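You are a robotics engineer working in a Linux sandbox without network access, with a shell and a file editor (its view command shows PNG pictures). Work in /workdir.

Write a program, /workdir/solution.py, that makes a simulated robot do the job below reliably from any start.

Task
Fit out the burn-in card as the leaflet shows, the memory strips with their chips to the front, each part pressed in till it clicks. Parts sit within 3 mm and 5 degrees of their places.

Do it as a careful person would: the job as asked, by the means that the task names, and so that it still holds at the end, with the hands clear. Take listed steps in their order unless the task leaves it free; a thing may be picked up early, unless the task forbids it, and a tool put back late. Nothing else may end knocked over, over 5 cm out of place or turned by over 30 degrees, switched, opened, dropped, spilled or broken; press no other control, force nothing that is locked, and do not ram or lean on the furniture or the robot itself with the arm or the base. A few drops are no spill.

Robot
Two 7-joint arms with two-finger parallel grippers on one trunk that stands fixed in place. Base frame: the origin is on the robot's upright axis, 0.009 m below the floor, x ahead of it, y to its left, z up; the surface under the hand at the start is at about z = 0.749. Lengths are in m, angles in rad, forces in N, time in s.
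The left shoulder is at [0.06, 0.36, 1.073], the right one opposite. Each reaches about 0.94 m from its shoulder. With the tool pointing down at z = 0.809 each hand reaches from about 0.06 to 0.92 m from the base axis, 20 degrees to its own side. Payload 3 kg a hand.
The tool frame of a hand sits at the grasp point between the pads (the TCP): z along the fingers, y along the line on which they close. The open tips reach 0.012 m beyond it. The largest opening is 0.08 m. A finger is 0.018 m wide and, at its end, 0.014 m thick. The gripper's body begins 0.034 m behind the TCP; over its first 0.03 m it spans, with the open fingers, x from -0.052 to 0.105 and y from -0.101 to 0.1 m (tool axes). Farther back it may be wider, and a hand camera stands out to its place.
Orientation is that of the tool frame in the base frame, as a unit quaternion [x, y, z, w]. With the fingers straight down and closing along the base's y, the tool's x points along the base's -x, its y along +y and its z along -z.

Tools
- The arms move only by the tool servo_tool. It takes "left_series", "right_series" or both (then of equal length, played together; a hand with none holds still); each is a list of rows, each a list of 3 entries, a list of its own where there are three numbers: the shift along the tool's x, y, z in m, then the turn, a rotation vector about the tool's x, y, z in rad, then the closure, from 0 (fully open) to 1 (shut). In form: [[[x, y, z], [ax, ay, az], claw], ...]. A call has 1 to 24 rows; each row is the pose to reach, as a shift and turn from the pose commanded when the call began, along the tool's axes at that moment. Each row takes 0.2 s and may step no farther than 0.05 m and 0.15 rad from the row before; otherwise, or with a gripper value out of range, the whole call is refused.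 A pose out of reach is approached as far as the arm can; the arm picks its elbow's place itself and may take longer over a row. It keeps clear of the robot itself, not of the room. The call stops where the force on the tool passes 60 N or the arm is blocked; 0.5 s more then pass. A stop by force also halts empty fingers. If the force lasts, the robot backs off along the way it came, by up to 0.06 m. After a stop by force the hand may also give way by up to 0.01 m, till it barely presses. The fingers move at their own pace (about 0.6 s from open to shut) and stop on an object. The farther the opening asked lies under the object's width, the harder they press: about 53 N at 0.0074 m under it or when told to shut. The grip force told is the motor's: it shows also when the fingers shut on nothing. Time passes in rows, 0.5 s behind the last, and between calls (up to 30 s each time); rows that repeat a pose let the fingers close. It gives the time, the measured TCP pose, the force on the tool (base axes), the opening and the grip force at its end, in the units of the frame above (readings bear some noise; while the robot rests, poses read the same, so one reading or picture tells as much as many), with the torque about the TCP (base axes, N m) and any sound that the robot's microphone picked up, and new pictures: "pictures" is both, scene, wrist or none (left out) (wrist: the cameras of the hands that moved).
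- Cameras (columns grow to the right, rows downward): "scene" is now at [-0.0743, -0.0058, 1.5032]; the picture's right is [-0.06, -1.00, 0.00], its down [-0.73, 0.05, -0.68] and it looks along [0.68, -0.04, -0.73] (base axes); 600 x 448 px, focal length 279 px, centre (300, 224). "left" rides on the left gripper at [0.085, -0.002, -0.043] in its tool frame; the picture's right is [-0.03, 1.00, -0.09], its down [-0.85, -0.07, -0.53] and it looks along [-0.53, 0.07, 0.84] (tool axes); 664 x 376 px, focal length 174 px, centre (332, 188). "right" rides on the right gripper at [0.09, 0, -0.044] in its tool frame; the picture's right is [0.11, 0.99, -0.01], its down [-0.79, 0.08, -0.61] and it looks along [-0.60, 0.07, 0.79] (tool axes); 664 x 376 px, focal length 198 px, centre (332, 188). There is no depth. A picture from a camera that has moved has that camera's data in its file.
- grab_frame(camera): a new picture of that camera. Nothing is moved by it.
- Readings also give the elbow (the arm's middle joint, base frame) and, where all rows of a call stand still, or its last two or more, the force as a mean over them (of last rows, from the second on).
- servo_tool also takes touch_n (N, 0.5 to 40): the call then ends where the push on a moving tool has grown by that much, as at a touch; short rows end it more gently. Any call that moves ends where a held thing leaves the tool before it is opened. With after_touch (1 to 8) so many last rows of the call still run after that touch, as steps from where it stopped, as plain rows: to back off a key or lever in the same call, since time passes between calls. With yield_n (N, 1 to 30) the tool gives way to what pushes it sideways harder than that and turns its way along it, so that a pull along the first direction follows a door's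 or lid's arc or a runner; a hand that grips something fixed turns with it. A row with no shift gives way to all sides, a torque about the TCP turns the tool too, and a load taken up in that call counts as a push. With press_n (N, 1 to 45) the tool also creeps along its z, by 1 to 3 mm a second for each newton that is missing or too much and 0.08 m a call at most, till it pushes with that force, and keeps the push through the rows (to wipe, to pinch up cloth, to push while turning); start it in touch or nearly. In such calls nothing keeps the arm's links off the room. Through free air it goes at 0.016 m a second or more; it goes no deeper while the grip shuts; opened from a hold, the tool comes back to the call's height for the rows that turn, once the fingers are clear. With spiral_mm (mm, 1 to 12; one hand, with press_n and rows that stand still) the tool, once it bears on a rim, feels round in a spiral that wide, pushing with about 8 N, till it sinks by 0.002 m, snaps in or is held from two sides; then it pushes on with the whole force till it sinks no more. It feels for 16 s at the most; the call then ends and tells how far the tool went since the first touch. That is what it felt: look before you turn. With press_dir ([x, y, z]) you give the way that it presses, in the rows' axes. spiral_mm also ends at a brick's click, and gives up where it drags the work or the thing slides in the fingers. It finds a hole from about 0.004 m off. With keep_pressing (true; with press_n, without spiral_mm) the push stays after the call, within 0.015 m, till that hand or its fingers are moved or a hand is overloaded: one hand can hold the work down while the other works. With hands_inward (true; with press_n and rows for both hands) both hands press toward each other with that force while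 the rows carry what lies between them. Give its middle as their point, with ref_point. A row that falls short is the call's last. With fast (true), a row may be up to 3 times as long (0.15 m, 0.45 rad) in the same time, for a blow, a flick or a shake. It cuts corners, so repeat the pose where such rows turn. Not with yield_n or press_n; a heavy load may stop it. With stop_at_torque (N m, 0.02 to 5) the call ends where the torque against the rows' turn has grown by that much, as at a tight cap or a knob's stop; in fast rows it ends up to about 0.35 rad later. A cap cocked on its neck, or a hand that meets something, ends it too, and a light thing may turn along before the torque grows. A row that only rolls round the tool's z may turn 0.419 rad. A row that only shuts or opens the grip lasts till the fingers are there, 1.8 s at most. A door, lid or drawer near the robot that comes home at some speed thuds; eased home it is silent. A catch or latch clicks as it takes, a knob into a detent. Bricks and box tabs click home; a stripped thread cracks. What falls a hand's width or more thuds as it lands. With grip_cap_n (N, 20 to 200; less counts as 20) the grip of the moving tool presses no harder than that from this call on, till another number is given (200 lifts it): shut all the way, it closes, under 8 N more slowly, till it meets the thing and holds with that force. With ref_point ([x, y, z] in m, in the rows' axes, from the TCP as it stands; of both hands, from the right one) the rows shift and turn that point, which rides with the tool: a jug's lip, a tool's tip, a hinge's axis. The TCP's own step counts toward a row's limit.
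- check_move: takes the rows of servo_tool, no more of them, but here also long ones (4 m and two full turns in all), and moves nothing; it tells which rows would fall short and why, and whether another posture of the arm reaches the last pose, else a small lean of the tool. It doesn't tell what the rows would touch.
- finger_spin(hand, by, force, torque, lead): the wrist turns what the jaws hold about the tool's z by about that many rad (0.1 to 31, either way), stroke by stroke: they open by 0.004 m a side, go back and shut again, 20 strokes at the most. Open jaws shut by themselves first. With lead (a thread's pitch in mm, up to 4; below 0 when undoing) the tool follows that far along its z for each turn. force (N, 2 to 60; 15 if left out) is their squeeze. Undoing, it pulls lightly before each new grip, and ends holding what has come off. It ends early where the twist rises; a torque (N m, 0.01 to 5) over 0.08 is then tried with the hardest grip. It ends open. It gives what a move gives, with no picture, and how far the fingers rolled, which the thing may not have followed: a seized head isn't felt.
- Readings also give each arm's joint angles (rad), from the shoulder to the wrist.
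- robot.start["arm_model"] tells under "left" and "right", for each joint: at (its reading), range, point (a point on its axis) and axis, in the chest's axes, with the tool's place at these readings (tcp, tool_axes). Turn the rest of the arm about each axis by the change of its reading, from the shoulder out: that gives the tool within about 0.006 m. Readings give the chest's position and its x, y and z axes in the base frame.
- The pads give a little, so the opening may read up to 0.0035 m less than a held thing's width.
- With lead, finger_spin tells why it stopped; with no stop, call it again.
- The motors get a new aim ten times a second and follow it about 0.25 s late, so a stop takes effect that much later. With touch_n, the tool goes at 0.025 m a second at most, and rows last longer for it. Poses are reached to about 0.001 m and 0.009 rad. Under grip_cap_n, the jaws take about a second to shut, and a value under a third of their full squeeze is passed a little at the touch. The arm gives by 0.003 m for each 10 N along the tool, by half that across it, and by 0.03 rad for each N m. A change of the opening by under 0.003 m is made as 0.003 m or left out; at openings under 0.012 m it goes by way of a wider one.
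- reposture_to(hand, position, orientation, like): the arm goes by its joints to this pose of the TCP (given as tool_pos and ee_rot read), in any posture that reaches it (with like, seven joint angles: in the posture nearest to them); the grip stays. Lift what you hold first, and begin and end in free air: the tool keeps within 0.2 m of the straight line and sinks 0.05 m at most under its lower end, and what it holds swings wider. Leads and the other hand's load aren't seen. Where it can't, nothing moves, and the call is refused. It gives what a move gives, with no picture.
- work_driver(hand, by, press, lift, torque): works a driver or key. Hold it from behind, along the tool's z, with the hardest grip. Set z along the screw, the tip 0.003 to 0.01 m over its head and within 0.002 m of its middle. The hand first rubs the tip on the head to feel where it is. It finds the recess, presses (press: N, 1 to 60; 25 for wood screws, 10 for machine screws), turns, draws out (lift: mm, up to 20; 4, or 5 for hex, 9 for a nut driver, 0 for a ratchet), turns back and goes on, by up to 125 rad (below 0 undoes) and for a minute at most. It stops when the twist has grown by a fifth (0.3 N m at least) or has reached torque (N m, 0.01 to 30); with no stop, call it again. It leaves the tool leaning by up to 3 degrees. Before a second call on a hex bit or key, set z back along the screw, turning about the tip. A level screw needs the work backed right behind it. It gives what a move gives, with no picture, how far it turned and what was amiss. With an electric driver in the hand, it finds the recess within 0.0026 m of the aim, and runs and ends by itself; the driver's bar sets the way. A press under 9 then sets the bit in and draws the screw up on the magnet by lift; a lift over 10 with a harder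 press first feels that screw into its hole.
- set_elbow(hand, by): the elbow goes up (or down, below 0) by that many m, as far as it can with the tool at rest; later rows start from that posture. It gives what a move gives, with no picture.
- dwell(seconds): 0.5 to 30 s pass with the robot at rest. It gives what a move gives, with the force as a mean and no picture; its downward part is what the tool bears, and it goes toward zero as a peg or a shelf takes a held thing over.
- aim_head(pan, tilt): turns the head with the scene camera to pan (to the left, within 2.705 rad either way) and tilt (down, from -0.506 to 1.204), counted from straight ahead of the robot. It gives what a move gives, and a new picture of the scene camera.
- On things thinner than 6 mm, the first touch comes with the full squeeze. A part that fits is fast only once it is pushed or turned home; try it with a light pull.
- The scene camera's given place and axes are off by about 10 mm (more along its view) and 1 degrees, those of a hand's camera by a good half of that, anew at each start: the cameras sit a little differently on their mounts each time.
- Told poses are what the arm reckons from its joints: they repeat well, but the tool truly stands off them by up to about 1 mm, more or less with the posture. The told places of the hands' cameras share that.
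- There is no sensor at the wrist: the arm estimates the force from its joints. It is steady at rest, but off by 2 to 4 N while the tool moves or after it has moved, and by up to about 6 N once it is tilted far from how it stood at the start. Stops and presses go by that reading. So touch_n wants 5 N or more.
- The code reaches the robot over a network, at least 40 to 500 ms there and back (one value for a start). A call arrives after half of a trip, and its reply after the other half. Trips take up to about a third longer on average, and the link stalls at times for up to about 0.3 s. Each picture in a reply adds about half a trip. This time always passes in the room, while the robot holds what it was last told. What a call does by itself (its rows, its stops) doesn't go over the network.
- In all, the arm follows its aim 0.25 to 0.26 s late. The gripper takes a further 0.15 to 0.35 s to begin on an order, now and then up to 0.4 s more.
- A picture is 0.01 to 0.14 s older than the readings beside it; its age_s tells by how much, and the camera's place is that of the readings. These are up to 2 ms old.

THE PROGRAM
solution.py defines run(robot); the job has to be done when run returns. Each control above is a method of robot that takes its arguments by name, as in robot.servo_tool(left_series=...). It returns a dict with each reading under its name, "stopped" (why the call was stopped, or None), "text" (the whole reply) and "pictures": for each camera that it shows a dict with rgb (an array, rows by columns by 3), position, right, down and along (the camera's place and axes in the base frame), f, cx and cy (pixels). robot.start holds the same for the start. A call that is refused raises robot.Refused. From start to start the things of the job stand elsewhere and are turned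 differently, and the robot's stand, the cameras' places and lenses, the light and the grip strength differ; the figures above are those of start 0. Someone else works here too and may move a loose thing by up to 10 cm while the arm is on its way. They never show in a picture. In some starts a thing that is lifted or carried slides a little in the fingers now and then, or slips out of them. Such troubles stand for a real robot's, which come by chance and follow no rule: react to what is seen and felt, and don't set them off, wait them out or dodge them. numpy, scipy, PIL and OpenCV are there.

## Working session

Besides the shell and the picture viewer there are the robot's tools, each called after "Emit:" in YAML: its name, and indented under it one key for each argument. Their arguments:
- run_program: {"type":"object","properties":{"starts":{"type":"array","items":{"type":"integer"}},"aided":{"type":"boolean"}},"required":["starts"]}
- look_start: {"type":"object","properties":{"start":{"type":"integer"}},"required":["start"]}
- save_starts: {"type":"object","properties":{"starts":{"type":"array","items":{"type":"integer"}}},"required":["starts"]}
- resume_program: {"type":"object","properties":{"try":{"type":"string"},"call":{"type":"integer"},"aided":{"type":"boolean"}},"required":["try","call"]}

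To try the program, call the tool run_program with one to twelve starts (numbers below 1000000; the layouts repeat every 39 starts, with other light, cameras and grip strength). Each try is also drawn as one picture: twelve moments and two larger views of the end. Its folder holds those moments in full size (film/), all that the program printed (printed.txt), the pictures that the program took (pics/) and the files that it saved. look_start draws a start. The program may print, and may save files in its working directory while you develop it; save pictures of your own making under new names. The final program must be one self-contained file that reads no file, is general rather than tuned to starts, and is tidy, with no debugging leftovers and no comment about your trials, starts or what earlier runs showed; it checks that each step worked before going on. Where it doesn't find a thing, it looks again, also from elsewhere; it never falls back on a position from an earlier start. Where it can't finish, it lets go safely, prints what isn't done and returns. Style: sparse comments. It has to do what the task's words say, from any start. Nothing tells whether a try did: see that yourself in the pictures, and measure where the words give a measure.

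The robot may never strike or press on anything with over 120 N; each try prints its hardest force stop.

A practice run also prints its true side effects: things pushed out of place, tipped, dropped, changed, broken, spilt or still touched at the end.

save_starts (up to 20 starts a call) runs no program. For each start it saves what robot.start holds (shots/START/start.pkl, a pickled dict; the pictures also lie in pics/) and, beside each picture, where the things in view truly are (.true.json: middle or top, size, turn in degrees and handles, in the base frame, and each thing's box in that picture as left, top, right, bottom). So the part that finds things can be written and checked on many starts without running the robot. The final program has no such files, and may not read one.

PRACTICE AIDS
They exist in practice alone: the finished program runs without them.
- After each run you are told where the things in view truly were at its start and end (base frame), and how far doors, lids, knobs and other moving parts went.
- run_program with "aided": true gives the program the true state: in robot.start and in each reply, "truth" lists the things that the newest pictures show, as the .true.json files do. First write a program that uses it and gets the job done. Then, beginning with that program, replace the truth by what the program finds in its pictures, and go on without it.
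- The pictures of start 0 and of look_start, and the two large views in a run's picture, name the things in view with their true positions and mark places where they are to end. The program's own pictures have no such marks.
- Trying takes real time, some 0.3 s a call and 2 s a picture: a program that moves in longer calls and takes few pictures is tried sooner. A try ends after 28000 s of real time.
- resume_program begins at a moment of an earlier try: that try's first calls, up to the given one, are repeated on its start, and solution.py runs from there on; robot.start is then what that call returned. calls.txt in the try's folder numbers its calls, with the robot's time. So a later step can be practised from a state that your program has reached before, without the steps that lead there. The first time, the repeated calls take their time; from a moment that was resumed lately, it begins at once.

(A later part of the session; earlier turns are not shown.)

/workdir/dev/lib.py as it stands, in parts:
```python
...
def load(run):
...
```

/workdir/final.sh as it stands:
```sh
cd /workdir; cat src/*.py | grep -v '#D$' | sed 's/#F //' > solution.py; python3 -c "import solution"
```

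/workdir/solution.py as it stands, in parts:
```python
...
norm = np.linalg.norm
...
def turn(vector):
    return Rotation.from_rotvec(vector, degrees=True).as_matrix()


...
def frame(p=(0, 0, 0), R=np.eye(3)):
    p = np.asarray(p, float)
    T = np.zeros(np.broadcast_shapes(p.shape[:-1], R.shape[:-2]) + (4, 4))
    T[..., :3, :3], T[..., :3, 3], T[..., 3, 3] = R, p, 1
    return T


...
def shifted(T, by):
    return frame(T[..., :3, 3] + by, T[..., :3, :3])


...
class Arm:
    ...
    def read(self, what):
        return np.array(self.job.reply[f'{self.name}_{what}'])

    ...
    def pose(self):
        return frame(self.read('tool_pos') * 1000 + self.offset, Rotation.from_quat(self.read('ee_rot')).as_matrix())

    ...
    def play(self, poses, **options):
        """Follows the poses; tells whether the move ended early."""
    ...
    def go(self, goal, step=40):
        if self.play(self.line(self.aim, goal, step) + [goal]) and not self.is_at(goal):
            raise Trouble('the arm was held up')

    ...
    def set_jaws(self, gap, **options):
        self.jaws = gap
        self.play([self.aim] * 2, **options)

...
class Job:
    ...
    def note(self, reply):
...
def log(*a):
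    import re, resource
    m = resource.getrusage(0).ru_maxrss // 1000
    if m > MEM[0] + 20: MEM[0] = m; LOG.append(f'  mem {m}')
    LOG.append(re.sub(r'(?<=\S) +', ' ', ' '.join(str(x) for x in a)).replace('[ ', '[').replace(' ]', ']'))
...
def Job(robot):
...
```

```bash
cd /workdir && cat dev/corr.py dev/ed.py dev/last.py; cat src/20_models.py; grep -n "def sliding" -A8 src/*.py; ls runs | tail -12; nproc
```

```text
from sim import *
import multiprocessing as mp
def one(a):
    run,kind,seed=a
    j=job_from('/workdir/runs/'+run); b=j.bench; rng=np.random.default_rng(seed)
    so=[(k,m) for k,ms in STEPS for m in ms]
    upto(j,2 if kind=='strip' else [k for k,m in so].index(kind)); j.weigh_seating(); sh=j.shape
    ground=Relief(*AREA,np.maximum(b.exact.heights,b.seen.heights))
    for _ in range(3000):
        T=b.card@frame([rng.uniform(-100,60),rng.uniform(95,170),0],turn(Z*rng.uniform(0,360))@turn(X*90))
        T=levelled(sh,T) if kind!='strip' else T
        T=shifted(T,(b.table-apply(T,sh.corners)[:,2].min())*Z)
        if ground.depth(skin([apply(T,sh.corners)],3)).max()<.5: break
    else: return run,kind,'no room'
    out=[apply(inv(b.card),T[:3,3])[:2].round().tolist()]; t0=time.time()
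    for step in range(6):
        b.chart([apply(T,sh.corners)],0.1)
        ways=j.ways_to_pick(T); ways.sort(key=lambda w:w.cost+10*(w.pull is not None))
        if not ways: out.append('NONE'); break
        w=ways[0]
        if w.pull is None: out.append(f'grip {w.cost:.0f}'); break
        j.failed.append(w.part@w.grip); out.append((round(w.cost),w.pull.round().astype(int).tolist()))
        for s in np.linspace(.1,1,10):
            N=sliding(T,s*w.pull)@T
            if (ground.depth(skin([apply(N,sh.corners)],3))>1).sum()>6: break
            M=N
        else: s=1.1
        T=sliding(T,(s-.1)*w.pull*.9)@T
    else: out.append('STUCK')
    return run,kind,out,round((time.time()-t0)/(step+1))
if __name__=='__main__':
    runs=['043_start30','043_start50','043_start53','043_start69','044_start42','044_start44','044_start59','044_start66','046_start32','037_start56','037_start63','035_start25','035_start26']
    with mp.Pool(2) as p:
        for r in p.imap(one,[(r,k,i) for i,r in enumerate(runs) for k in sys.argv[1:]]): print(*r,flush=True)
def sub(f, a, b):
    import glob
    f = glob.glob(f'/workdir/src/{f}*')[0]
    s = open(f).read(); assert s.count(a) == 1, (f, s.count(a), a); open(f, 'w').write(s.replace(a, b))
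def between(f, a, b, new):
    import glob
    f = glob.glob(f'/workdir/src/{f}*')[0]
    s = open(f).read(); assert s.count(a) == 1, (f, s.count(a), a)
    i = s.index(a); k = s.index(b, i + 1) if b else len(s)
    open(f, 'w').write(s[:i] + new + s[k:])
import sys; sys.path.insert(0,'/workdir/dev')
from peek import *
ims=[]
for run in sys.argv[1:]:
    P=pics(run); n,f,j=P[-2]
    im=cv2.imread(f)[...,::-1].copy(); cv2.putText(im,run,(5,20),0,.7,(255,255,0),2); ims.append(im)
    e=cv2.imread(sorted(glob.glob(f'/workdir/runs/{run}/film/11_*'))[0])[...,::-1]
    h,w=e.shape[:2]; c=e[int(h*.36):int(h*.60),int(w*.34):int(w*.66)]
    ims.append(cv2.resize(np.ascontiguousarray(c),(664,376),interpolation=cv2.INTER_CUBIC))
wr('a.png',grid(ims,2))


# ---------------------------------------------------------------- the things, at their nominal size

COLOURS = {'mat': (110, 138, 165), 'base': (130, 130, 135), 'board': (36, 100, 56), 'slot': (40, 40, 40),
           'white': (200, 200, 200), 'jack': (175, 60, 50), 'orange': (220, 120, 48), 'brown': (175, 100, 52),
           'yellow': (225, 190, 48), 'red': (208, 52, 56), 'brass': (210, 170, 65), 'navy': (30, 55, 120),
           'dark': (52, 52, 54), 'green': (36, 100, 56), 'steel': (150, 150, 150), 'alloy': (135, 150, 165),
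           'grey': (145, 148, 158), 'hole': (85, 85, 85)}
METALS = {'steel', 'alloy', 'brass'}
COMMON = {'green', 'dark', 'white', 'board', 'slot'}
FAINT = {'base', 'board', 'hole'}
BY_HUE = {'slot', 'brown', 'orange', 'yellow', 'red', 'brass', 'green'}
CHIPS, RACK_SLOTS = np.arange(-3.5, 4) * 15.12, np.arange(-1.5, 2) * 24

# A part's z points away from its socket; its origin is the middle of its body.
MODELS = {
    'strip': [('green', box(0, .7, -15, 15, 132.8, 1.2)), ('white', box(31, 1.3, -2.3, 10.2, 40.5, .2))]
             + [('dark', box(x, -.55, -4.1, 10, 10.4, 1.3)) for x in CHIPS],
    'relay': [('orange', box(0, 0, -11.4, 11.4, 22.8, 16.2, 1.3)), ('dark', box(0, 0, -17.4, -11, 18, 12))],
    'fuse': [('yellow', box(0, 0, -6.1, 3.3, 17.6, 4, .4)), ('yellow', box(0, 0, 3.3, 6.1, 18.6, 4.9, .4))]
            + [('steel', box(x, 0, -12.8, -5.5, 5.3, .8)) for x in (-4.6, 4.6)],
    'flash': [('brown', box(0, 0, -6.9, 6.8, 31, 26.9, 1.4)), ('navy', box(0, 0, -8.8, -6.9, 34, 27.8)),
              ('dark', box(0, 0, -15, -8.8, 26, 18)), ('dark', box(0, 0, 6, 7.05, 19.1, 14.1))]
             + [('steel', box(x, 0, 6, 7.4, 3.7, 18)) for x in (-11.25, 11.25)],
    'sink': [('alloy', box(0, 0, -11, -7, 28, 28))]
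            + [('alloy', box(0, 4.35 * k, -7, 11, 28, 2)) for k in range(-3, 4)],
    'link': [('red', box(0, 0, -8.9, 8.9, 28.9, 9, 2.1))]
            + [('brass', rod(x, 0, -18.4, -8.4, 1.75)) for x in (-9.5, 9.5)],
    'holder': [('grey', box(0, 0, 0, 5, 198.3, 105.1)), ('grey', box(-79.4, 26.6, 5, 10, 19.4, 25.4))]
              + [('grey', box(x, 26.6, 5, 10, 25.3, 33.4)) for x in (20.6, 75.4)]
              + [('grey', box(x, -31, 5, 15, 10, 29.7)) for x in (-75, -25)]
              + [('grey', box(x, -31, 5, 12, 7.4, 21.5)) for x in (30, 75)],
    'rack': [('dark', box(0, 0, 0, 4.8, 154.4, 99.5))]
            + [('dark', box(0, y, 4.8, 15.4, 144, 10.2)) for y in RACK_SLOTS],
}

# The leaflet's steps: part, and the middle of each socket's mouth in the card's frame (z from its board).
STEPS = [('strip', [(-22, y, 8.1) for y in (70, 45, 20, -5)]),
         ('relay', [(83, 60, 7.3)]),
         ('fuse', [(83, 22, 7.8), (83, -5, 7.8)]),
         ('flash', [(-76, -52, 7.3), (-26, -52, 7.3)]),
         ('sink', [(24, -52, 5.9)]),
         ('link', [(77, -36, 9.5), (77, -64, 9.5)])]
# Heights over the mat of the card's board and of the middle of a strip in its rack.
BOARD, RACKED = 13.8, 20.8
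# How far each part goes into its socket, and the size of the body by which it is held.
PLUNGE = {'strip': 6.8, 'relay': 6, 'fuse': 6.5, 'flash': 6.2, 'sink': 3.9, 'link': 9.5}
BODY = {'strip': (132.8, 2.4, 30), 'relay': (22.8, 16.2, 22.8), 'fuse': (18.2, 4.4, 12.1),
        'flash': (31, 26.9, 13.7), 'sink': (28, 28, 22), 'link': (28.9, 9, 17.8)}


def card_solids():
    solids = [('base', box(0, 0, -BOARD, -1.6, 208, 169)), ('board', box(0, 0, -1.6, 0, 206, 166))]
    sockets = {'strip': ('slot', 139.8, 8.3, None), 'relay': ('white', 25, 19, (19, 13)),
               'fuse': ('white', 21.4, 8.2, None), 'flash': ('white', 33, 25, (27, 19)),
               'sink': ('slot', 34.6, 34.6, None)}
    latch = box(0, 0, 0, 21.8, 4.3, 7.3)
    for kind, mouths in STEPS:
        for x, y, z in mouths:
            if kind == 'link':
                solids += [('jack', rod(x + side * 9.5, y, 0, z, 6.1)) for side in (-1, 1)]
                continue
            material, width, depth, hole = sockets[kind]
            solids.append((material, box(x, y, 0, z, width, depth)))
            if hole:
                solids.append(('hole', box(x, y, z, z + .01, *hole)))
            if kind == 'strip':
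                solids += [('white', apply(frame([x + side * 70, y, -1.6], turn(Y * side * 10.6)), latch))
                           for side in (-1, 1)]
    return solids


def hand_solids(gap):
    """The hand in its tool frame; the last four solids are the fingers."""
    solids = [np.vstack([box(0, 0, -35, -34, 36, 196), box(0, 0, -100, -50, 62, 204)]),
              box(-38, 0, -100, -45.5, 28, 34), rod(0, 0, -220, -100, 56),
              apply(frame([87, 0, -43], turn(-Y * 34)), box(0, 0, -28, 0, 27, 32)),
              np.vstack([box(30, 0, -95, -78, 1, 24), box(85, 0, -72, -58, 1, 24)])]
    for side in (-1, 1):
        root = box(0, side * (gap / 2 + 8.5), -10, -9, 18, 12)
        solids += [box(0, side * (gap / 2 + 7), -9.5, 12, 18, 14),
                   np.vstack([root, box(0, side * (gap / 2 + 20), -36, -30, 21, 14)])]
    return solids
src/10_geometry.py:62:def sliding(T, pulls):
src/10_geometry.py-63-    """The motions of a part at T for the pulls, each of which is a shift and a turn about the upright."""
src/10_geometry.py-64-    return frame(T[:3, 3] + pulls[..., :3], turn(pulls[..., 3:] * Z)) @ frame(-T[:3, 3])
src/10_geometry.py-65-
src/10_geometry.py-66-
src/10_geometry.py-67-def difference(A, B):
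src/10_geometry.py-68-    return np.concatenate([A[..., :3, 3] - B[:3, 3], turn_of(A[..., :3, :3] @ B[:3, :3].T)], -1)
src/10_geometry.py-69-
src/10_geometry.py-70-
053_start36
054_start36
055_start36
056_start1001
056_start1012
056_start1023
056_start1034
057_start104
057_start115
057_start126
057_start137
058_start126
2
```

```bash
cd /workdir && cat dev/wrap.py && grep -n "left the tool" -A3 runs/058_start126/log.txt | cut -c1-260 | head -50
```

```text
import pickle, time, traceback, copy
np.set_printoptions(suppress=True, precision=2, linewidth=200)
SKIP = ()
DROP = {}
DROPS = []
DICE = np.random.default_rng()
KEPT, LOG, JOB, FAILS = [], [], [], []
NAMES = {'flash': 'flash carrier', 'sink': 'heat sink', 'relay': 'orange relay', 'fuse': 'blade fuse', 'link': 'bias link', 'strip': 'memory strip'}
def log(*a):
    import re, resource
    m = resource.getrusage(0).ru_maxrss // 1000
    if m > MEM[0] + 20: MEM[0] = m; LOG.append(f'  mem {m}')
    LOG.append(re.sub(r'(?<=\S) +', ' ', ' '.join(str(x) for x in a)).replace('[ ', '[').replace(' ]', ']'))
def keep(tag, shots, *a):
    KEPT.append((tag, [dict({k: copy.deepcopy(v) for k, v in s.__dict__.items() if k not in ('rgb', 'open', 'bare', 'camera')}, camera=dict(s.camera.__dict__), n=NUM[id(s.rgb)], open=cv2.imencode('.png', s.open)[1]) for s in shots], copy.deepcopy(a), len(LOG)))
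NUM, Q, MEM = {}, [], [0]
def off(job, T):
    if 'truth' not in job.robot.start: return ''
    c = apply(T, (job.shape.corners.min(0) + job.shape.corners.max(0)) / 2)
    ts = [t for t in job.robot.truth if t['name'] == NAMES[job.kind]]
    if not ts: return 'off ?'
    t = min(ts, key=lambda t: norm(np.array(t['centre']) * 1000 - c)); m = 180 if job.kind == 'strip' else 90
    return f"off {(np.array(t['centre']) * 1000 - c).round(1)} yaw {(t['yaw'] - heading(T[:3, 0]) + m) % (2 * m) - m:.0f} tilt {t['tilt']}/{np.degrees(np.arccos(np.clip(T[2, 2], -1, 1))):.0f}"
class Spy:
    def __init__(s, r): s.r, s.truth, s.n, s.calls = r, [], 0, 0
    def __getattr__(s, k):
        f = getattr(s.r, k)
        if k in ('start', 'Refused'): return f
        def g(**kw):
            hit = None
            if k == 'servo_tool' and DROP and len(kw) == 1:
                (key, rows), = kw.items(); arm = JOB[0].arms[key[0] == 'l']; job = JOB[0]
                steps = norm(np.diff([[0, 0, 0]] + [row[0] for row in rows], axis=0), axis=1)
                if arm.load and not arm.other.load and steps.sum() > .08:
                    hit = next((i for i in range(len(rows) - 1) if DICE.random() < DROP.get(job.kind, DROP.get('', 0)) * steps[i] * (not DROP.get('over') or job.bench.exact.depth(apply(arm.aim, np.array(rows[i + 1][0]) * 1000) * [1, 1, 0]) > job.bench.table + 2) * (DROPS.count(job.mouth) < DROP.get('most', 9))), None)
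            if hit is not None:
                DROPS.append(job.mouth)
                loose = float(1 - min(arm.gap + 12, 80) / 80)
                f(**{key: [[a, b, c if i < hit - 1 else loose] for i, (a, b, c) in enumerate(rows[:hit + 2])]})
                r = dict(f(**{key: [[[0, 0, 0], [0, 0, 0], 1.]] * 2}), stopped='dropped')
            else: r = f(**kw)
            s.calls += 1
            if 'left_elbow' in r: Q.append((s.calls, len(LOG), r['time_s'], *[np.r_[r[n + '_joint angles'], r[n + '_elbow'], r[n + '_tool_pos'], r[n + '_ee_rot'], r[n + '_opening'], r[n + '_ft_force'], r[n + '_grasp_force']] for n in ('right', 'left')]))
            if r.get('truth'): s.truth = r['truth']
            if k == 'grab_frame': NUM[id(r['pictures'][kw['camera']]['rgb'])] = s.n; s.n += 1
            return r
        return g
_run, _Job = run, Job
def Job(robot):
    j = _Job(robot); JOB.append(j)
    if DROP.get('preset'):
        up, fit = j.set_up, j.fit
        so = [[(k, m) for k, ms in STEPS for m in ms][i] for i in DROP['preset']]
        def set_up():
            up(); b = j.bench; b.fitted = [(k, inv(b.card) @ b.seats(k, m)[0]) for k, m in so]; b.chart()
        j.set_up, j.make_room, j.fit = set_up, lambda: 0, lambda: (j.kind, j.mouth) in so or fit()
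    if DROP.get('hint'): j.hints['strip'].append(np.array(DROP['hint']))
    if SKIP:
        bf = j.bring_forward; j.bring_forward = lambda: j.kind in SKIP or bf()
    return j
def run(robot):
    t0, spy = time.process_time(), Spy(robot)
    try: _run(spy)
    except Exception: log('CRASH', traceback.format_exc()[-900:])
    open('log.txt', 'w').write('\n'.join(LOG) + '\n')
    pickle.dump(Q, open('q.pkl', 'wb'))
    pickle.dump((JOB[0].bench.scale, KEPT), open('kept.pkl', 'wb'))
    print('fitted', len(JOB[0].bench.fitted), 'calls', spy.calls, 'pics', spy.n, 'mem', MEM[0], 'cpu', round(time.process_time() - t0), [l[8:50] if l[0] == 'T' else l[-200:] for l in LOG if l.startswith(('TROUBLE', 'CRASH'))][:8])
34:! left [763. 181. 763.] stopped in row 5 (left hand): the held thing left the tool; the commanded pose is now the measured one []
35-TROUBLE the arm was held up
36-strip (-22, 20, 8.1) t 1474.6
37-  lost at [501. -141. 770.]
--
80:! left [759. 180. 763.] stopped in row 5 (left hand): the held thing left the tool; the commanded pose is now the measured one []
81-  lost at [759. 179. 758.]
82-TROUBLE it slipped out of the fingers
83-strip (-22, -5, 8.1) t 1983.0
--
92:! left [757. 180. 763.] stopped in row 5 (left hand): the held thing left the tool; the commanded pose is now the measured one []
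93-  lost at [757. 180. 759.]
94-TROUBLE it slipped out of the fingers
95-strip (-22, -5, 8.1) t 2117.4
--
105:! left [756. 180. 763.] stopped in row 5 (left hand): the held thing left the tool; the commanded pose is now the measured one []
106-  lost at [754. 180. 759.]
107-TROUBLE it slipped out of the fingers
108-strip (-22, -5, 8.1) t 2257.5
--
115:! left [753. 180. 763.] stopped in row 5 (left hand): the held thing left the tool; the commanded pose is now the measured one []
116-TROUBLE the arm was held up
117-strip (-22, -5, 8.1) t 2397.4
118-  lost at [521. -142. 770.]
--
135:! left [753. 180. 762.] stopped in row 5 (left hand): the held thing left the tool; the commanded pose is now the measured one []
136-  lost at [752. 181. 758.]
137-TROUBLE it slipped out of the fingers
138-strip (-22, -5, 8.1) t 2610.7
--
145:! left [751. 180. 762.] stopped in row 5 (left hand): the held thing left the tool; the commanded pose is now the measured one []
146-  lost at [750. 181. 756.]
147-TROUBLE it slipped out of the fingers
148-strip (-22, -5, 8.1) t 2746.7
--
155:! left [749. 181. 763.] stopped in row 5 (left hand): the held thing left the tool; the commanded pose is now the measured one []
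156-TROUBLE the arm was held up
157-link (77, -64, 9.5) t 2890.3
158-  lost at [519. -145. 769.]
```

```bash
cd /workdir && for r in runs/0[3-5]*; do [ -f $r/log.txt ] && { n=$(grep -c "  fitted" $r/log.txt); [ $n -gt 0 ] && echo "$r $n: $(grep '  fitted' $r/log.txt | head -1 | cut -c1-160)"; }; done | tail -50; tail -5 runs/043_start50/log.txt | cut -c1-1500
```

```text
runs/030_start18 12:   fitted off [-0.6 0.1 0.5] yaw -1 tilt 2/0
runs/030_start40 12:   fitted off [-1. 0.2 0.5] yaw -0 tilt 1/0
runs/030_start44 12:   fitted off [-0.8 -0.2 -0.1] yaw -0 tilt 2/0
runs/030_start49 12:   fitted off [-0. 0.5 -0.2] yaw -0 tilt 2/0
runs/031_start39 12:   fitted off [0.5 0.5 -0.2] yaw -0 tilt 1/0
runs/031_start51 12:   fitted off [1.5 -0.4 0.4] yaw -1 tilt 1/0
runs/031_start52 12:   fitted off [1.3 0.1 0.8] yaw 0 tilt 1/0
runs/031_start53 11:   fitted off [-0.6 0.4 -0.1] yaw -0 tilt 2/0
runs/032_start41 2:   fitted off [-0.6 1.4 0.] yaw -0 tilt 2/0
runs/032_start47 1:   fitted off [0.1 -0.3 2.5] yaw 0 tilt 1/0
runs/032_start53 3:   fitted off [0. -1. 0.1] yaw -0 tilt 1/0
runs/032_start94 3:   fitted off [-0.1 0. 1.2] yaw 0 tilt 1/0
runs/033_start133 4:   fitted off [-0.2 0.5 -0.] yaw 0 tilt 2/0
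runs/033_start80 4:   fitted off [-0.2 0.4 1.3] yaw -0 tilt 1/0
runs/033_start86 4:   fitted off [-1.2 -0.3 1.6] yaw -0 tilt 1/0
runs/033_start92 4:   fitted off [-0. 0.2 1.5] yaw -1 tilt 1/0
runs/034_start20 12:   fitted 
runs/034_start21 12:   fitted 
runs/034_start22 12:   fitted 
runs/034_start23 12:   fitted 
runs/035_start24 11:   fitted 
runs/035_start25 12:   fitted 
runs/035_start26 12:   fitted 
runs/035_start27 12:   fitted 
runs/037_start56 12:   fitted 
runs/037_start63 12:   fitted 
runs/042_start30 2:   fitted off [-0.5 -0.5 -0.7] yaw -0 tilt 0/0
runs/043_start30 12:   fitted off [-0.2 -0.2 -1.2] yaw 1 tilt 0/0
runs/043_start50 12:   fitted off [-0.8 -0.3 0.4] yaw 0 tilt 1/0
runs/043_start53 12:   fitted off [0.2 0.6 0.3] yaw -0 tilt 2/0
runs/043_start69 12:   fitted off [1.1 -0.1 0.9] yaw 0 tilt 0/0
runs/044_start42 4:   fitted off [-0.2 0.5 0.8] yaw 0 tilt 1/0
runs/044_start44 4:   fitted off [0.4 -0.5 -0.1] yaw -0 tilt 2/0
runs/044_start59 4:   fitted off [-0.1 -0.9 0.3] yaw 1 tilt 1/0
runs/044_start66 4:   fitted off [0.1 1.3 2.5] yaw 1 tilt 1/0
runs/046_start32 6:   fitted off [-1.1 0.2 0.3] yaw -1 tilt 2/0
runs/047_start71 3:   fitted off [0.2 -1.3 0.6] yaw -1 tilt 0/0
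runs/058_start126 1:   fitted off [-0.9 -0.1 1.3] yaw -0 tilt 5/0
  heard snap
  touch (0, 0) [-0.5 0.9 1.5 0.1 0.1 0.1] [0.2 1.1 2.] off [0.8 -1.2 -1.5] yaw -0 tilt 0/0
  pressed True [-0.5 0.9 1.5 0.1 -0. 0.1]
  fitted off [0.4 -0.3 0.] yaw -0 tilt 0/0
link (77, -64, 9.5) t 1497.9
```

```bash
cd /workdir && ls runs/043_start50 runs/043_start50/pics | head -30; ls runs/043_start50/film; grep -h -B8 "  fitted.*tilt [3-9]/" runs/0[345]*/log.txt | cut -c1-170 | tail -150
```

```text
runs/043_start50:
calls.txt
film
film.png
kept.pkl
log.txt
pics
printed.txt
q.pkl
solution.py

runs/043_start50/pics:
000_left.json
000_left.png
000_right.json
000_right.png
000_scene.json
000_scene.png
004_right.json
004_right.png
006_right.json
006_right.png
008_right.json
008_right.png
011_right.json
011_right.png
015_left.json
015_left.png
017_left.json
017_left.png
00_0s.png
01_37s.png
02_94s.png
03_137s.png
04_227s.png
05_365s.png
06_503s.png
07_779s.png
08_914s.png
09_1074s.png
10_1325s.png
11_1503s.png
  track [0.38 0.15 0.43 -0.21] [0.56 0.55 0.54]
  track [-0.05 -0.06 0.05 -0.05] [0.53 0.53 0.54]
  touch (0, 0) [-0.1 0.1 6.2 0.1 0. 0.] [-1.8 0.5 1.8] off [-0.2 0.1 -0.3] yaw 0 tilt 1/0
   push [1. -0. 4.3] [-2. -1. 8.] 5.4
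   push [2.2 -0.7 8.4] [-3. 0. 14.] 3.7
  heard snap
   push [3.6 -1.4 11.2] [-2. -1. 20.] -0.2
  pressed True [0.1 0.4 -0.2 -0.2 0. 0.]
  fitted off [-0.4 0.3 -0.1] yaw 0 tilt 4/0
--
  seat cost [1.]
  track [-0.09 -0.16 -0.19 0.05] [0.58 0.58 0.59]
  track [0.16 0. 0.08 -0.03] [0.57 0.58 0.58]
  touch (0, 0) [-0.6 0.1 6. -0.2 0.2 -0.] [-0.5 0.9 0.4] off [-0.5 -0.3 0.5] yaw -0 tilt 0/0
   push [0.4 -0.2 3.7] [-0. 1. 8.] 3.9
  heard snap
   push [1.5 -1. 5.6] [1. 1. 11.] -0.1
  pressed True [-0.6 0.1 -0.1 -0.2 0.2 -0.]
  fitted off [-1.1 -0.2 0.6] yaw -0 tilt 3/0
--
  seat cost [3.04]
  track [-0.18 0.17 0.05 -0.03] [0.5 0.49 0.49]
  track [0.05 0.07 -0.29 -0.01] [0.42 0.43 0.44]
  touch (0, 0) [-0.4 -0.3 6.1 -0. -0.3 -0.2] [-1.1 -1.1 -0.2] off [0.4 0.3 0.1] yaw -0 tilt 1/0
   push [0.8 -0.8 4.4] [-2. -1. 11.] 4.4
  heard snap
   push [1.6 -0.7 4.9] [-3. 1. 14.] 0.5
  pressed True [-0.5 -0.2 0.5 -0.2 -0.3 -0.4]
  fitted off [-0.8 0.1 0.2] yaw -0 tilt 3/0
--
  change 0.0
  seat cost [0.61]
  track [-0.02 -0.27 -0.15 -0.08] [0.55 0.56 0.56]
  track [0.2 0.01 0.11 -0.01] [0.55 0.56 0.56]
  touch (0, 0) [-0.2 0.3 2. 0. -0.2 0.3] [-2.3 0.4 3.1] off [-0.3 -0.2 -0.3] yaw -0 tilt 1/0
  heard snap
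   push [0.6 -0.1 4.4] [-1. 1. 8.] -0.0
  pressed True [-0.5 0.4 -0. 0. -0.2 0.3]
  fitted off [-1.4 0.1 0.7] yaw -0 tilt 4/0
--
  touch (0, 1.2) [1.7 -0.3 11.8 -0. 0.1 -0.2] [2.2 2.6 -0.4] off [-0.7 0.4 -5.9] yaw 0 tilt 3/0
  touch (1.2, 0) [1. 0. 11. 0.1 0.1 -0.3] [2.6 2.8 0.1] off [0. 0.1 -6.1] yaw 1 tilt 3/0
  touch (-1.2, 0) [0.6 0.1 9. -0.2 0.1 -0.1] [1.7 0.1 -2.4] off [-0.6 0.1 -6.1] yaw 0 tilt 3/0
   push [1.2 -1.9 7.2] [1. -1. 8.] 9.0
   push [1.8 -2.7 12.1] [1. 1. 16.] 7.7
  heard snap
   push [2. -3.6 14.1] [3. -1. 19.] 3.9
  pressed True [-0. 0. 3.8 -0.3 -0. -0.1]
  fitted off [0. 0.2 -2.] yaw 0 tilt 3/0
--
  track [-0.09 0.4 -0.42 0.29] [0.55 0.55 0.55 0.55]
  track [0.15 -0.07 0.33 -0.05] [0.55 0.55 0.56 0.56]
  touch (0, 0) [-0.7 -0.2 5.5 0.1 -0.3 -0.1] [-1.6 -0.2 0.] off [0.4 0.1 0.] yaw -0 tilt 1/0
   push [0.7 -0.6 5.4] [-4. 1. 10.] 4.9
   push [1.9 -1.3 9.3] [-3. -1. 15.] 3.7
  heard snap
   push [3.3 -1.8 12.7] [0. -2. 20.] 0.4
  pressed True [-0.7 -0.2 0.4 -0.1 -0.4 -0.2]
  fitted off [-1.3 -1.2 0.5] yaw -0 tilt 5/0
--
  touch (1.2, 0) [0.5 -0.7 7.9 -0.2 0. 0.] [-0.5 3.9 0.6] off [0.3 -0.1 0.5] yaw -1 tilt 4/0
  touch (-1.2, 0) [0.5 0.2 7.9 -0.5 0.1 -0.1] [2.1 -2.3 -1.1] off [0.3 0.1 0.5] yaw -1 tilt 4/1
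  touch (0, 0) [-0.3 -0. 7.5 -0.1 -0.2 0.] [2.6 1.6 -1.2] off [0. 0.2 0.8] yaw -1 tilt 4/0
   push [1. -1.3 5.8] [3. 1. 7.] 6.7
   push [1.8 -2.2 9.9] [2. 0. 15.] 4.4
  heard snap
   push [2.7 -2.9 11.9] [4. -2. 16.] -0.1
  pressed True [1. 0.3 -0. -0.5 0.1 0.2]
  fitted off [0.7 0.2 0.4] yaw -1 tilt 4/0
--
  pressed False [0.2 0.3 4.5 -0.3 0.5 0.3]
  fingertips 4.749974954511913
   push [2.4 -1.1 5.8] [1. -0. 9.] 4.6
   push [3.4 -1.6 11.2] [1. -0. 15.] 4.4
   push [5.5 -2.2 16.9] [1. 1. 24.] 3.8
   push [7.4 -3. 22.3] [3. -1. 31.] 3.3
  heard snap
   push [7.9 -3.8 25.] [4. -0. 37.] -0.1
  fitted off [2.3 0.2 1.5] yaw -0 tilt 8/0
--
  seat cost [0.74]
  track [0.13 -0.04 0.04 0.02] [0.59 0.6 0.6 0.6]
  track [0.05 0.06 0.22 -0.07] [0.55 0.55 0.55 0.55]
  touch (0, 0) [-0.1 0. 5. 0.1 -0. -0.1] [-0.1 0.3 0.3] off [-0.8 0.6 -1.1] yaw -0 tilt 2/0
   push [0.9 -0.4 5.6] [-1. 0. 10.] 4.7
  heard snap
   push [1.4 -0.8 6.5] [2. -0. 10.] 0.7
  pressed True [-0.8 0.1 0.7 0.1 -0.2 -0.1]
  fitted off [-1. 0.6 -0.1] yaw -0 tilt 3/0
--
  track [0.18 -0.32 -0.07 -0.11] [0.38 0.39 0.39 0.39]
  touch (0, 0) [-0.3 0.3 6.4 0. -0.1 -0.4] [0.6 -0.4 1.1] off [-0.6 0.6 1.] yaw 0 tilt 1/0
   push [0.6 -0.1 5.4] [-0. -0. 10.] 6.3
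   push [1.3 -0.6 9.2] [-1. 0. 18.] 5.0
   push [2.4 -0.7 13.4] [-0. -0. 23.] 4.1
  heard snap
   push [3.6 -1.6 16.3] [-1. -1. 28.] 0.4
  pressed True [-0.3 0.2 0.4 -0.1 -0.1 -0.3]
  fitted off [-0.9 -0.1 1.3] yaw -0 tilt 5/0
```

```bash
cd /workdir && cat > /tmp/lean.py <<'E'
import glob,re,pickle,os
for f in sorted(glob.glob('runs/0[2-5]*/log.txt')):
    L=open(f).read().split('\n'); kind=None
    for i,l in enumerate(L):
        m=re.match(r'(\w+) \(.*\) t',l)
        if m: kind=l
        m=re.search(r'  fitted.*tilt (\d+)/',l)
        if m and int(m[1])>=4:
            q=os.path.dirname(f)+'/q.pkl'; c=None
            if os.path.exists(q):
                Q=pickle.load(open(q,'rb')); c=[x[0] for x in Q if x[1] in(i,)]
            print(f.split('/')[1],kind,l.strip(),c)
E
python3 /tmp/lean.py; head -5 runs/058_start126/calls.txt; tail -2 runs/058_start126/calls.txt; ls -la --time-style=full-iso runs/05[0-5]*/calls.txt runs/05[0-5]*/solution.py; cat runs/055_start36/printed.txt | head -40
```

```text
020_start3 link (77, -64, 9.5) t 11339.0 fitted off [0.2 -1.1 -0.5] yaw -1 tilt 4/0 [6170, 6171]
021_start1 link (77, -64, 9.5) t 1566.7 fitted off [1.2 0.4 -0.4] yaw 0 tilt 4/0 [946, 947]
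021_start3 link (77, -64, 9.5) t 3776.0 fitted off [0.3 -2.1 0.1] yaw -1 tilt 6/0 [2120, 2121]
022_start2 link (77, -36, 9.5) t 1734.1 fitted off [-0.4 0.7 -0.7] yaw 0 tilt 4/0 [1288, 1289]
023_start6 link (77, -64, 9.5) t 2056.9 fitted off [0.6 0.9 0.6] yaw 0 tilt 4/0 [1438, 1439]
023_start8 strip (-22, 70, 8.1) t 122.4 fitted off [-0.3 0. 0.5] yaw -0 tilt 4/0 [192, 193]
024_start9 strip (-22, 20, 8.1) t 556.3 fitted off [-2. -1.6 -0.7] yaw -1 tilt 6/0 [385, 386]
026_start40 strip (-22, 45, 8.1) t 304.1 fitted off [-1.2 -0. 0.6] yaw -0 tilt 4/0 [241, 242]
030_start18 strip (-22, -5, 8.1) t 716.0 fitted off [-0.4 0.3 -0.1] yaw 0 tilt 4/0 [448, 449]
033_start86 strip (-22, 45, 8.1) t 414.5 fitted off [-1.4 0.1 0.7] yaw -0 tilt 4/0 [254, 255]
043_start50 strip (-22, 45, 8.1) t 325.1 fitted off [-1.3 -1.2 0.5] yaw -0 tilt 5/0 [259, 260]
043_start69 link (77, -64, 9.5) t 1548.1 fitted off [0.7 0.2 0.4] yaw -1 tilt 4/0 [997, 998]
044_start66 strip (-22, 20, 8.1) t 992.8 fitted off [2.3 0.2 1.5] yaw -0 tilt 8/0 [828, 829]
058_start126 strip (-22, 20, 8.1) t 1478.7 fitted off [-0.9 -0.1 1.3] yaw -0 tilt 5/0 [378, 379, 380]
1 2.6 s servo_tool
2 5.0 s servo_tool
3 5.1 s grab_frame
4 6.4 s servo_tool
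5 6.4 s grab_frame
1977 2899.9 s servo_tool
1978 2901.1 s servo_tool
-rw-r--r-- 1 agent agent  10868 1970-01-01 00:00:00.000000000 +0000 runs/050_start32/calls.txt
-rw-r--r-- 1 agent agent 126089 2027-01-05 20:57:50.825841610 +0000 runs/050_start32/solution.py
-rw-r--r-- 1 agent agent  24643 1970-01-01 00:00:00.000000000 +0000 runs/051_start36/calls.txt
-rw-r--r-- 1 agent agent 116425 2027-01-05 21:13:46.319168508 +0000 runs/051_start36/solution.py
-rw-r--r-- 1 agent agent  28826 1970-01-01 00:00:00.000000000 +0000 runs/051_start37/calls.txt
-rw-r--r-- 1 agent agent 116425 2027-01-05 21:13:44.361431394 +0000 runs/051_start37/solution.py
-rw-r--r-- 1 agent agent  25881 1970-01-01 00:00:00.000000000 +0000 runs/051_start38/calls.txt
-rw-r--r-- 1 agent agent 116425 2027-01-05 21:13:44.946507340 +0000 runs/051_start38/solution.py
-rw-r--r-- 1 agent agent  10925 1970-01-01 00:00:00.000000000 +0000 runs/052_start36/calls.txt
-rw-r--r-- 1 agent agent 117071 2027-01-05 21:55:24.612237228 +0000 runs/052_start36/solution.py
-rw-r--r-- 1 agent agent  11155 1970-01-01 00:00:00.000000000 +0000 runs/053_start36/calls.txt
-rw-r--r-- 1 agent agent 117228 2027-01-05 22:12:24.549302385 +0000 runs/053_start36/solution.py
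-rw-r--r-- 1 agent agent  11385 1970-01-01 00:00:00.000000000 +0000 runs/054_start36/calls.txt
-rw-r--r-- 1 agent agent 117225 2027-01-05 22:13:20.356440729 +0000 runs/054_start36/solution.py
-rw-r--r-- 1 agent agent  11385 1970-01-01 00:00:00.000000000 +0000 runs/055_start36/calls.txt
-rw-r--r-- 1 agent agent 117245 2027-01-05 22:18:44.772999242 +0000 runs/055_start36/solution.py
== start 779.2 None None [705.3  53.4 790.3] 7.2 0.1 [ 0.1 -1.1  0.6] [([0.705, 0.063, 0.776], -81.0, 4)] [([0.713, 0.043, 0.762], -81.0)]
== 10 779.2 None None [705.3  53.4 790.3] 7.2 0.1 [ 0.1 -1.1  0.6] [([0.705, 0.063, 0.776], -81.0, 4)] [([0.713, 0.043, 0.762], -81.0)]
== 10 779.2 None None [705.3  53.4 790.3] 7.2 0.1 [ 0.1 -1.1  0.6] [([0.705, 0.063, 0.776], -81.0, 4)] [([0.713, 0.043, 0.762], -81.0)]
== twist 2 780.8 None None [705.4  53.6 790.5] 7.2 0.7 [-0.4 -0.6  1.3] [([0.705, 0.063, 0.776], -81.0, 4)] [([0.713, 0.043, 0.762], -81.0)]
== twist -2 782.0 None None [705.4  53.4 790.7] 7.2 0.0 [ 0.8 -0.4  0.1] [([0.705, 0.063, 0.776], -81.0, 2)] [([0.713, 0.043, 0.762], -81.0)]
== twist 4 783.1 None None [705.3  53.6 790.6] 7.2 0.1 [0.  0.6 0.9] [([0.705, 0.063, 0.776], -81.0, 2)] [([0.713, 0.043, 0.762], -81.0)]
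== twist -4 784.5 None None [705.5  53.3 789.6] 7.2 0.0 [0.7 0.  0.4] [([0.705, 0.063, 0.776], -81.0, 2)] [([0.713, 0.043, 0.762], -81.0)]
== twist 5.5 785.9 None None [705.8  53.1 789.9] 7.2 0.1 [-0.4  0.6 -0.1] [([0.705, 0.063, 0.776], -81.0, 1)] [([0.713, 0.043, 0.762], -81.0)]
== twist -5.5 787.3 None None [705.4  52.9 790.2] 7.2 0.1 [1.2 0.4 0.8] [([0.705, 0.063, 0.776], -81.0, 1)] [([0.713, 0.043, 0.762], -81.0)]
== twist 7 788.7 None None [705.3  53.  790.4] 7.2 0.0 [0.2 0.5 0. ] [([0.704, 0.063, 0.776], -81.0, 0)] [([0.713, 0.043, 0.762], -81.0)]
== twist -7 790.0 None None [705.5  53.3 790.2] 7.2 0.0 [-1.   0.5  0.3] [([0.704, 0.063, 0.776], -81.0, 0)] [([0.713, 0.043, 0.762], -81.0)]
== twist 0 791.2 None None [705.5  53.1 790.6] 7.2 0.0 [ 0.7 -0.3 -0.2] [([0.704, 0.063, 0.776], -81.0, 0)] [([0.713, 0.043, 0.762], -81.0)]
== up 793.0 None None [705.9  53.5 829.6] 7.2 0.1 [0.5 0.9 0.5] [([0.704, 0.063, 0.776], -81.0, 0)] [([0.713, 0.043, 0.762], -81.0)]
```

```bash
cd /workdir && python3 -c "
import pickle,numpy as np
np.set_printoptions(suppress=True,precision=4,linewidth=200)
Q=pickle.load(open('runs/043_start50/q.pkl','rb'))
for q in Q:
    if 251<=q[0]<=261: print(q[0],q[2],q[3][10:13],q[3][17:],q[4][10:13],q[4][17:])
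"; tail -42 runs/055_start36/solution.py
```

```text
251 395.4 [ 0.4893 -0.5     0.9602] [0.0801 1.     2.     1.6    0.    ] [0.7458 0.0482 0.7983] [ 0.002 -1.9   -0.3    1.    43.1  ]
252 397.5 [ 0.4894 -0.4999  0.9602] [0.0801 1.5    2.1    1.7    0.    ] [0.7458 0.0482 0.7959] [ 0.002 -0.2   -0.2   -0.3   42.8  ]
253 399.1 [ 0.4894 -0.4999  0.9602] [0.0801 1.7    2.2    1.8    0.1   ] [0.7458 0.0482 0.7959] [ 0.002 -0.4    0.     0.7   42.6  ]
254 400.7 [ 0.4894 -0.4999  0.9602] [0.0801 1.1    2.9    2.2    0.    ] [0.7458 0.0482 0.7959] [ 0.002 -0.6    0.     0.9   43.4  ]
255 402.6 [ 0.4891 -0.4999  0.9604] [0.0801 1.1    2.9    2.2    0.    ] [0.7459 0.0483 0.7953] [ 0.002 -2.9    1.4   10.7   42.8  ]
256 404.4 [ 0.4891 -0.4999  0.9604] [0.0801 1.1    2.9    2.3    0.1   ] [0.7457 0.0482 0.7941] [ 0.002 -1.7   -1.1   15.6   42.9  ]
257 406.3 [ 0.489  -0.5     0.9604] [0.0801 1.1    2.8    2.2    0.    ] [0.7456 0.0481 0.7908] [ 0.002  1.3   -1.9   21.1   43.   ]
258 407.7 [ 0.4894 -0.5     0.9602] [0.0801 1.1    2.8    2.3    0.1   ] [0.7458 0.0482 0.7908] [ 0.002  1.4   -2.8    2.6   43.2  ]
259 409.1 [ 0.4894 -0.4999  0.9602] [0.0801 1.1    2.8    2.4    0.    ] [0.7458 0.048  0.7908] [ 0.0078  0.1    -0.3     1.5     0.    ]
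260 410.8 [ 0.4894 -0.4999  0.9602] [0.0801 1.8    2.6    2.9    0.    ] [0.7463 0.0485 0.8302] [0.0078 0.4    1.7    0.8    0.    ]
            except (Trouble, self.robot.Refused, *DEGENERATE_FITS) as trouble:
                print(f'Setback with the {self.kind}: {trouble}.')
        return False


def run(robot):
    job = Job(robot)
    sockets = [(kind, mouth) for kind, mouths in STEPS for mouth in mouths]
    job.kind, job.mouth = sockets[0]
    if job.persist(job.set_up, 3):
        job.persist(job.make_room, 3)
        for job.kind, (job.mouth, *_) in STEPS[1:]:
            job.persist(job.bring_forward, 5)
        for job.kind, job.mouth in sockets:
            if not job.persist(job.fit, ATTEMPTS):
                break
    left = [kind for kind, _ in sockets[len(job.bench.fitted):]]
    job.persist(job.stand_clear, 3)
    print(f'Not fitted: {", ".join(left)}.' if left else 'All parts have clicked in.')



def run(robot):
    job = Job(robot)
    job.kind = 'strip'
    arm = job.arms[1]
    def show(tag):
        r = job.reply
        g = robot.grab_frame(camera='left')
        print('==', tag, r['time_s'], r.get('stopped'), r.get('heard'), arm.pose[:3, 3].round(1), round(arm.gap, 2), arm.read('grasp_force'), arm.read('ft_force'),
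          [(t['centre'], t['yaw'], t['tilt']) for t in g.get('truth', []) if t['name'] == 'memory strip' and t['centre'][0] < .716], [(t['centre'], t['yaw']) for t in g.get('truth', []) if 'card' in t['name']])
    show('start')
    arm.jaws = 7.2
    show('10')
    arm.jaws = 7.2
    show('10')
    T = arm.aim
    for a in (2, -2, 4, -4, 5.5, -5.5, 7, -7, 0):
        arm.go(T @ frame(R=turn(Z * a)))
        show(f'twist {a}')
    arm.go(arm.aim @ frame(-40 * Z), 10)
    show('up')
```

```bash
cd /workdir && bash final.sh && cat >> solution.py <<'E'


def run(robot):
    job = Job(robot)
    job.kind = 'strip'
    arm = job.arms[1]
    def show(tag):
        r = job.reply
        g = robot.grab_frame(camera='left')
        print('==', tag, r['time_s'], r.get('stopped'), r.get('heard'), arm.pose[:3, 3].round(1), round(arm.gap, 2), arm.read('ft_force'),
          [(t['centre'], t['tilt']) for t in g.get('truth', []) if t['name'] == 'memory strip' and norm(np.array(t['centre'][:2]) - [.746, .048]) < .05])
    arm.jaws = 0
    show('start')
    print([t for t in robot.grab_frame(camera='left')['truth'] if t['name'] == 'memory strip'][0])
    T = arm.aim
    arm.set_jaws(8.5)
    show('open')
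    job.note(robot.dwell(seconds=10))
    show('dwell')
    arm.play(arm.aim @ frame(R=turn(np.outer((3, 3, 3, -3, -3, -3, 0), Z))))
    show('twist')
    arm.go(arm.aim @ frame(-40 * Z), 10)
    show('up')
    job.note(robot.dwell(seconds=30))
    show('dwell')
    arm.go(T, 5)
    show('down')
    arm.set_jaws(0)
    show('closed')
    arm.set_jaws(12)
    show('open')
    arm.go(arm.aim @ frame(-40 * Z), 10)
    show('up')
E
```

```text
(no output)
```

Emit:
resume_program:
  try: "043_start50"
  call: 258
  aided: true

```text
start 50: the program ran to its end; ended at 461 s after 20 calls; force stops 0; side effects: none; picture: runs/059_start50/film.png
truly, at the start (base frame, m): memory strip middle [0.692, 0.255, 0.77], turned -166.0 degrees; memory strip middle [0.698, 0.232, 0.77], turned -166.0 degrees; memory strip middle [0.703, 0.209, 0.77], turned -166.0 degrees; memory strip middle [0.725, 0.182, 0.77], turned -167.0 degrees; flash carrier middle [0.779, -0.225, 0.76], turned -166.0 degrees; flash carrier middle [0.571, 0.019, 0.76], turned 144.0 degrees; heat sink middle [0.701, -0.131, 0.766], turned -172.0 degrees; orange relay middle [0.661, -0.235, 0.76], turned 1.0 degrees; blade fuse middle [0.818, -0.277, 0.751], turned 163.0 degrees; blade fuse middle [0.903, -0.145, 0.751], turned -49.0 degrees; bias link middle [0.651, -0.133, 0.761], turned -167.0 degrees; bias link middle [0.53, -0.13, 0.753], turned -69.0 degrees; cube sensor middle [0.564, 0.321, 0.765], turned -76.0 degrees; clamp thumb nut middle [0.618, 0.333, 0.763], turned -76.0 degrees; spacer sleeve middle [0.674, 0.348, 0.788], turned -76.0 degrees; round sensor middle [0.552, 0.37, 0.769], turned -76.0 degrees
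truly, at the end (base frame, m): memory strip middle [0.692, 0.256, 0.77], turned -166.0 degrees; memory strip middle [0.746, 0.047, 0.78], turned -77.0 degrees; memory strip middle [0.703, 0.21, 0.77], turned -166.0 degrees; memory strip middle [0.771, 0.053, 0.78], turned -77.0 degrees; flash carrier middle [0.779, -0.225, 0.76], turned -166.0 degrees; flash carrier middle [0.571, 0.019, 0.76], turned 144.0 degrees; heat sink middle [0.701, -0.131, 0.766], turned -172.0 degrees; orange relay middle [0.661, -0.235, 0.76], turned 1.0 degrees; blade fuse middle [0.818, -0.277, 0.751], turned 163.0 degrees; bias link middle [0.651, -0.133, 0.761], turned -167.0 degrees; bias link middle [0.53, -0.13, 0.753], turned -69.0 degrees; burn-in card middle [0.708, 0.015, 0.766], turned -77.0 degrees; memory strip holder middle [0.701, 0.22, 0.757], turned -76.0 degrees; plug holder middle [0.758, -0.159, 0.757], turned -75.0 degrees; burn-in card leaflet middle [1.006, -0.018, 0.876], turned -81.0 degrees; spacer sleeve middle [0.674, 0.348, 0.788], turned -76.0 degrees
== start 407.7 None None [745.8  48.4 790.9] 2.0 [ 1.4 -2.8  2.6] [([0.746, 0.048, 0.78], 1), ([0.771, 0.053, 0.78], 0)]
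{'name': 'memory strip', 'centre': [0.692, 0.256, 0.77], 'size': [0.133, 0.003, 0.031], 'yaw': -166.0, 'tilt': 2, 'foot_top_z': [0.755, 0.786]}
== open 409.1 None None [745.8  48.2 790.9] 7.8 [-0.4  0.5  1.4] [([0.745, 0.047, 0.78], 5), ([0.771, 0.053, 0.78], 0)]
== dwell 419.8 None None [745.8  48.3 790.9] 7.8 [-0.1  0.4  1.5] [([0.745, 0.047, 0.78], 5), ([0.771, 0.053, 0.78], 0)]
== twist 421.8 None None [746.1  48.9 790.4] 7.8 [ 0.5 -1.4  0.5] [([0.745, 0.047, 0.78], 4), ([0.771, 0.053, 0.78], 0)]
== up 423.5 None None [745.7  49.  830.9] 7.8 [-0.6  1.4  0. ] [([0.745, 0.047, 0.78], 4), ([0.771, 0.053, 0.78], 0)]
== dwell 454.1 None None [745.8  49.  830.9] 7.8 [-0.8  1.2  0.2] [([0.745, 0.047, 0.78], 4), ([0.771, 0.053, 0.78], 0)]
== down 456.7 None None [745.8  48.5 790.8] 7.8 [-1.1 -0.4  2.1] [([0.745, 0.047, 0.78], 4), ([0.771, 0.053, 0.78], 0)]
== closed 458.1 None None [745.9  48.5 791. ] 2.0 [-0.7  0.3  2.8] [([0.746, 0.048, 0.78], 1), ([0.771, 0.053, 0.78], 0)]
== open 459.4 None None [745.8  48.5 790.2] 11.8 [ 0.  -0.4  2. ] [([0.746, 0.047, 0.78], 2), ([0.771, 0.053, 0.78], 0)]
== up 461.1 None None [746.1  48.2 830.6] 11.8 [0.  0.1 0.1] [([0.746, 0.047, 0.78], 2), ([0.771, 0.053, 0.78], 0)]
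```

```bash
cd /workdir && cat > /tmp/head.py <<'E'


def run(robot):
    job = Job(robot)
    job.kind = 'strip'
    arm = next(a for a in job.arms if a.gap < 3)
    P = arm.pose[:2, 3] / 1000
    def show(tag):
        r = job.reply
        g = robot.grab_frame(camera=arm.name) if not r.get('truth') else r
        t = min([t for t in g['truth'] if t['name'] == 'memory strip'], key=lambda t: norm(np.array(t['centre'][:2]) - P))
        print(tag, r.get('heard') or '', round(arm.gap, 1), f"<{t['tilt']}>", end='; ')
    def press(f):
        T = arm.aim
        arm.go(shifted(T, -f * .5 * Z), 1.5)
        arm.go(T, 4)
    arm.jaws = 0
    show('start')
E
bash final.sh && cat /tmp/head.py >> solution.py && cat >> solution.py <<'E'
    arm.set_jaws(0, grip_cap_n=20)
    show(f'cap {arm.read("grasp_force")}')
    arm.set_jaws(8.5)
    show('open')
    for cap in (200, 20):
        print('\ncap', cap)
        for k in range(6):
            arm.set_jaws(0, grip_cap_n=200)
            press(15)
            if cap == 20: arm.set_jaws(0, grip_cap_n=20)
            show('c')
            arm.set_jaws(8.5)
            show('o')
E
```

```text
(no output)
```

Emit:
resume_program:
  try: "043_start50"
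  call: 258
  aided: true

```text
start 50: the program ran to its end; ended at 484 s after 56 calls; force stops 0; side effects: the hand isn't clear of bi strip3; picture: runs/060_start50/film.png
truly, at the start (base frame, m): memory strip middle [0.692, 0.255, 0.77], turned -166.0 degrees; memory strip middle [0.698, 0.232, 0.77], turned -166.0 degrees; memory strip middle [0.703, 0.209, 0.77], turned -166.0 degrees; memory strip middle [0.725, 0.182, 0.77], turned -167.0 degrees; flash carrier middle [0.779, -0.225, 0.76], turned -166.0 degrees; flash carrier middle [0.571, 0.019, 0.76], turned 144.0 degrees; heat sink middle [0.701, -0.131, 0.766], turned -172.0 degrees; orange relay middle [0.661, -0.235, 0.76], turned 1.0 degrees; blade fuse middle [0.818, -0.277, 0.751], turned 163.0 degrees; blade fuse middle [0.903, -0.145, 0.751], turned -49.0 degrees; bias link middle [0.651, -0.133, 0.761], turned -167.0 degrees; bias link middle [0.53, -0.13, 0.753], turned -69.0 degrees; cube sensor middle [0.564, 0.321, 0.765], turned -76.0 degrees; clamp thumb nut middle [0.618, 0.333, 0.763], turned -76.0 degrees; spacer sleeve middle [0.674, 0.348, 0.788], turned -76.0 degrees; round sensor middle [0.552, 0.37, 0.769], turned -76.0 degrees
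truly, at the end (base frame, m): memory strip middle [0.692, 0.256, 0.77], turned -166.0 degrees; memory strip middle [0.746, 0.048, 0.78], turned -77.0 degrees; memory strip middle [0.703, 0.21, 0.77], turned -166.0 degrees; memory strip middle [0.771, 0.053, 0.78], turned -77.0 degrees; flash carrier middle [0.779, -0.225, 0.76], turned -166.0 degrees; flash carrier middle [0.571, 0.019, 0.76], turned 144.0 degrees; heat sink middle [0.701, -0.131, 0.766], turned -172.0 degrees; orange relay middle [0.661, -0.235, 0.76], turned 1.0 degrees; blade fuse middle [0.818, -0.277, 0.751], turned 163.0 degrees; bias link middle [0.651, -0.133, 0.761], turned -167.0 degrees; bias link middle [0.53, -0.13, 0.753], turned -69.0 degrees; burn-in card middle [0.708, 0.015, 0.766], turned -77.0 degrees; memory strip holder middle [0.701, 0.22, 0.757], turned -76.0 degrees; plug holder middle [0.758, -0.159, 0.757], turned -75.0 degrees; burn-in card leaflet middle [1.006, -0.018, 0.876], turned -81.0 degrees; spacer sleeve middle [0.674, 0.348, 0.788], turned -76.0 degrees
start  2.0 <1>; cap 22.2  2.2 <1>; open  8.4 <5>; 
cap 200
c  2.0 <1>; o  7.8 <4>; c  2.0 <1>; o  7.8 <6>; c  2.0 <1>; o  7.8 <6>; c  2.0 <1>; o  7.8 <5>; c  2.0 <0>; o  8.1 <0>; c  2.0 <1>; o  7.8 <6>; 
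cap 20
c  2.2 <1>; o  8.1 <5>; c  2.2 <1>; o  8.4 <5>; c  2.2 <1>; o  8.4 <4>; c  2.2 <1>; o  8.4 <5>; c  2.2 <0>; o  8.7 <0>; c  2.2 <0>; o  8.7 <0>;
```

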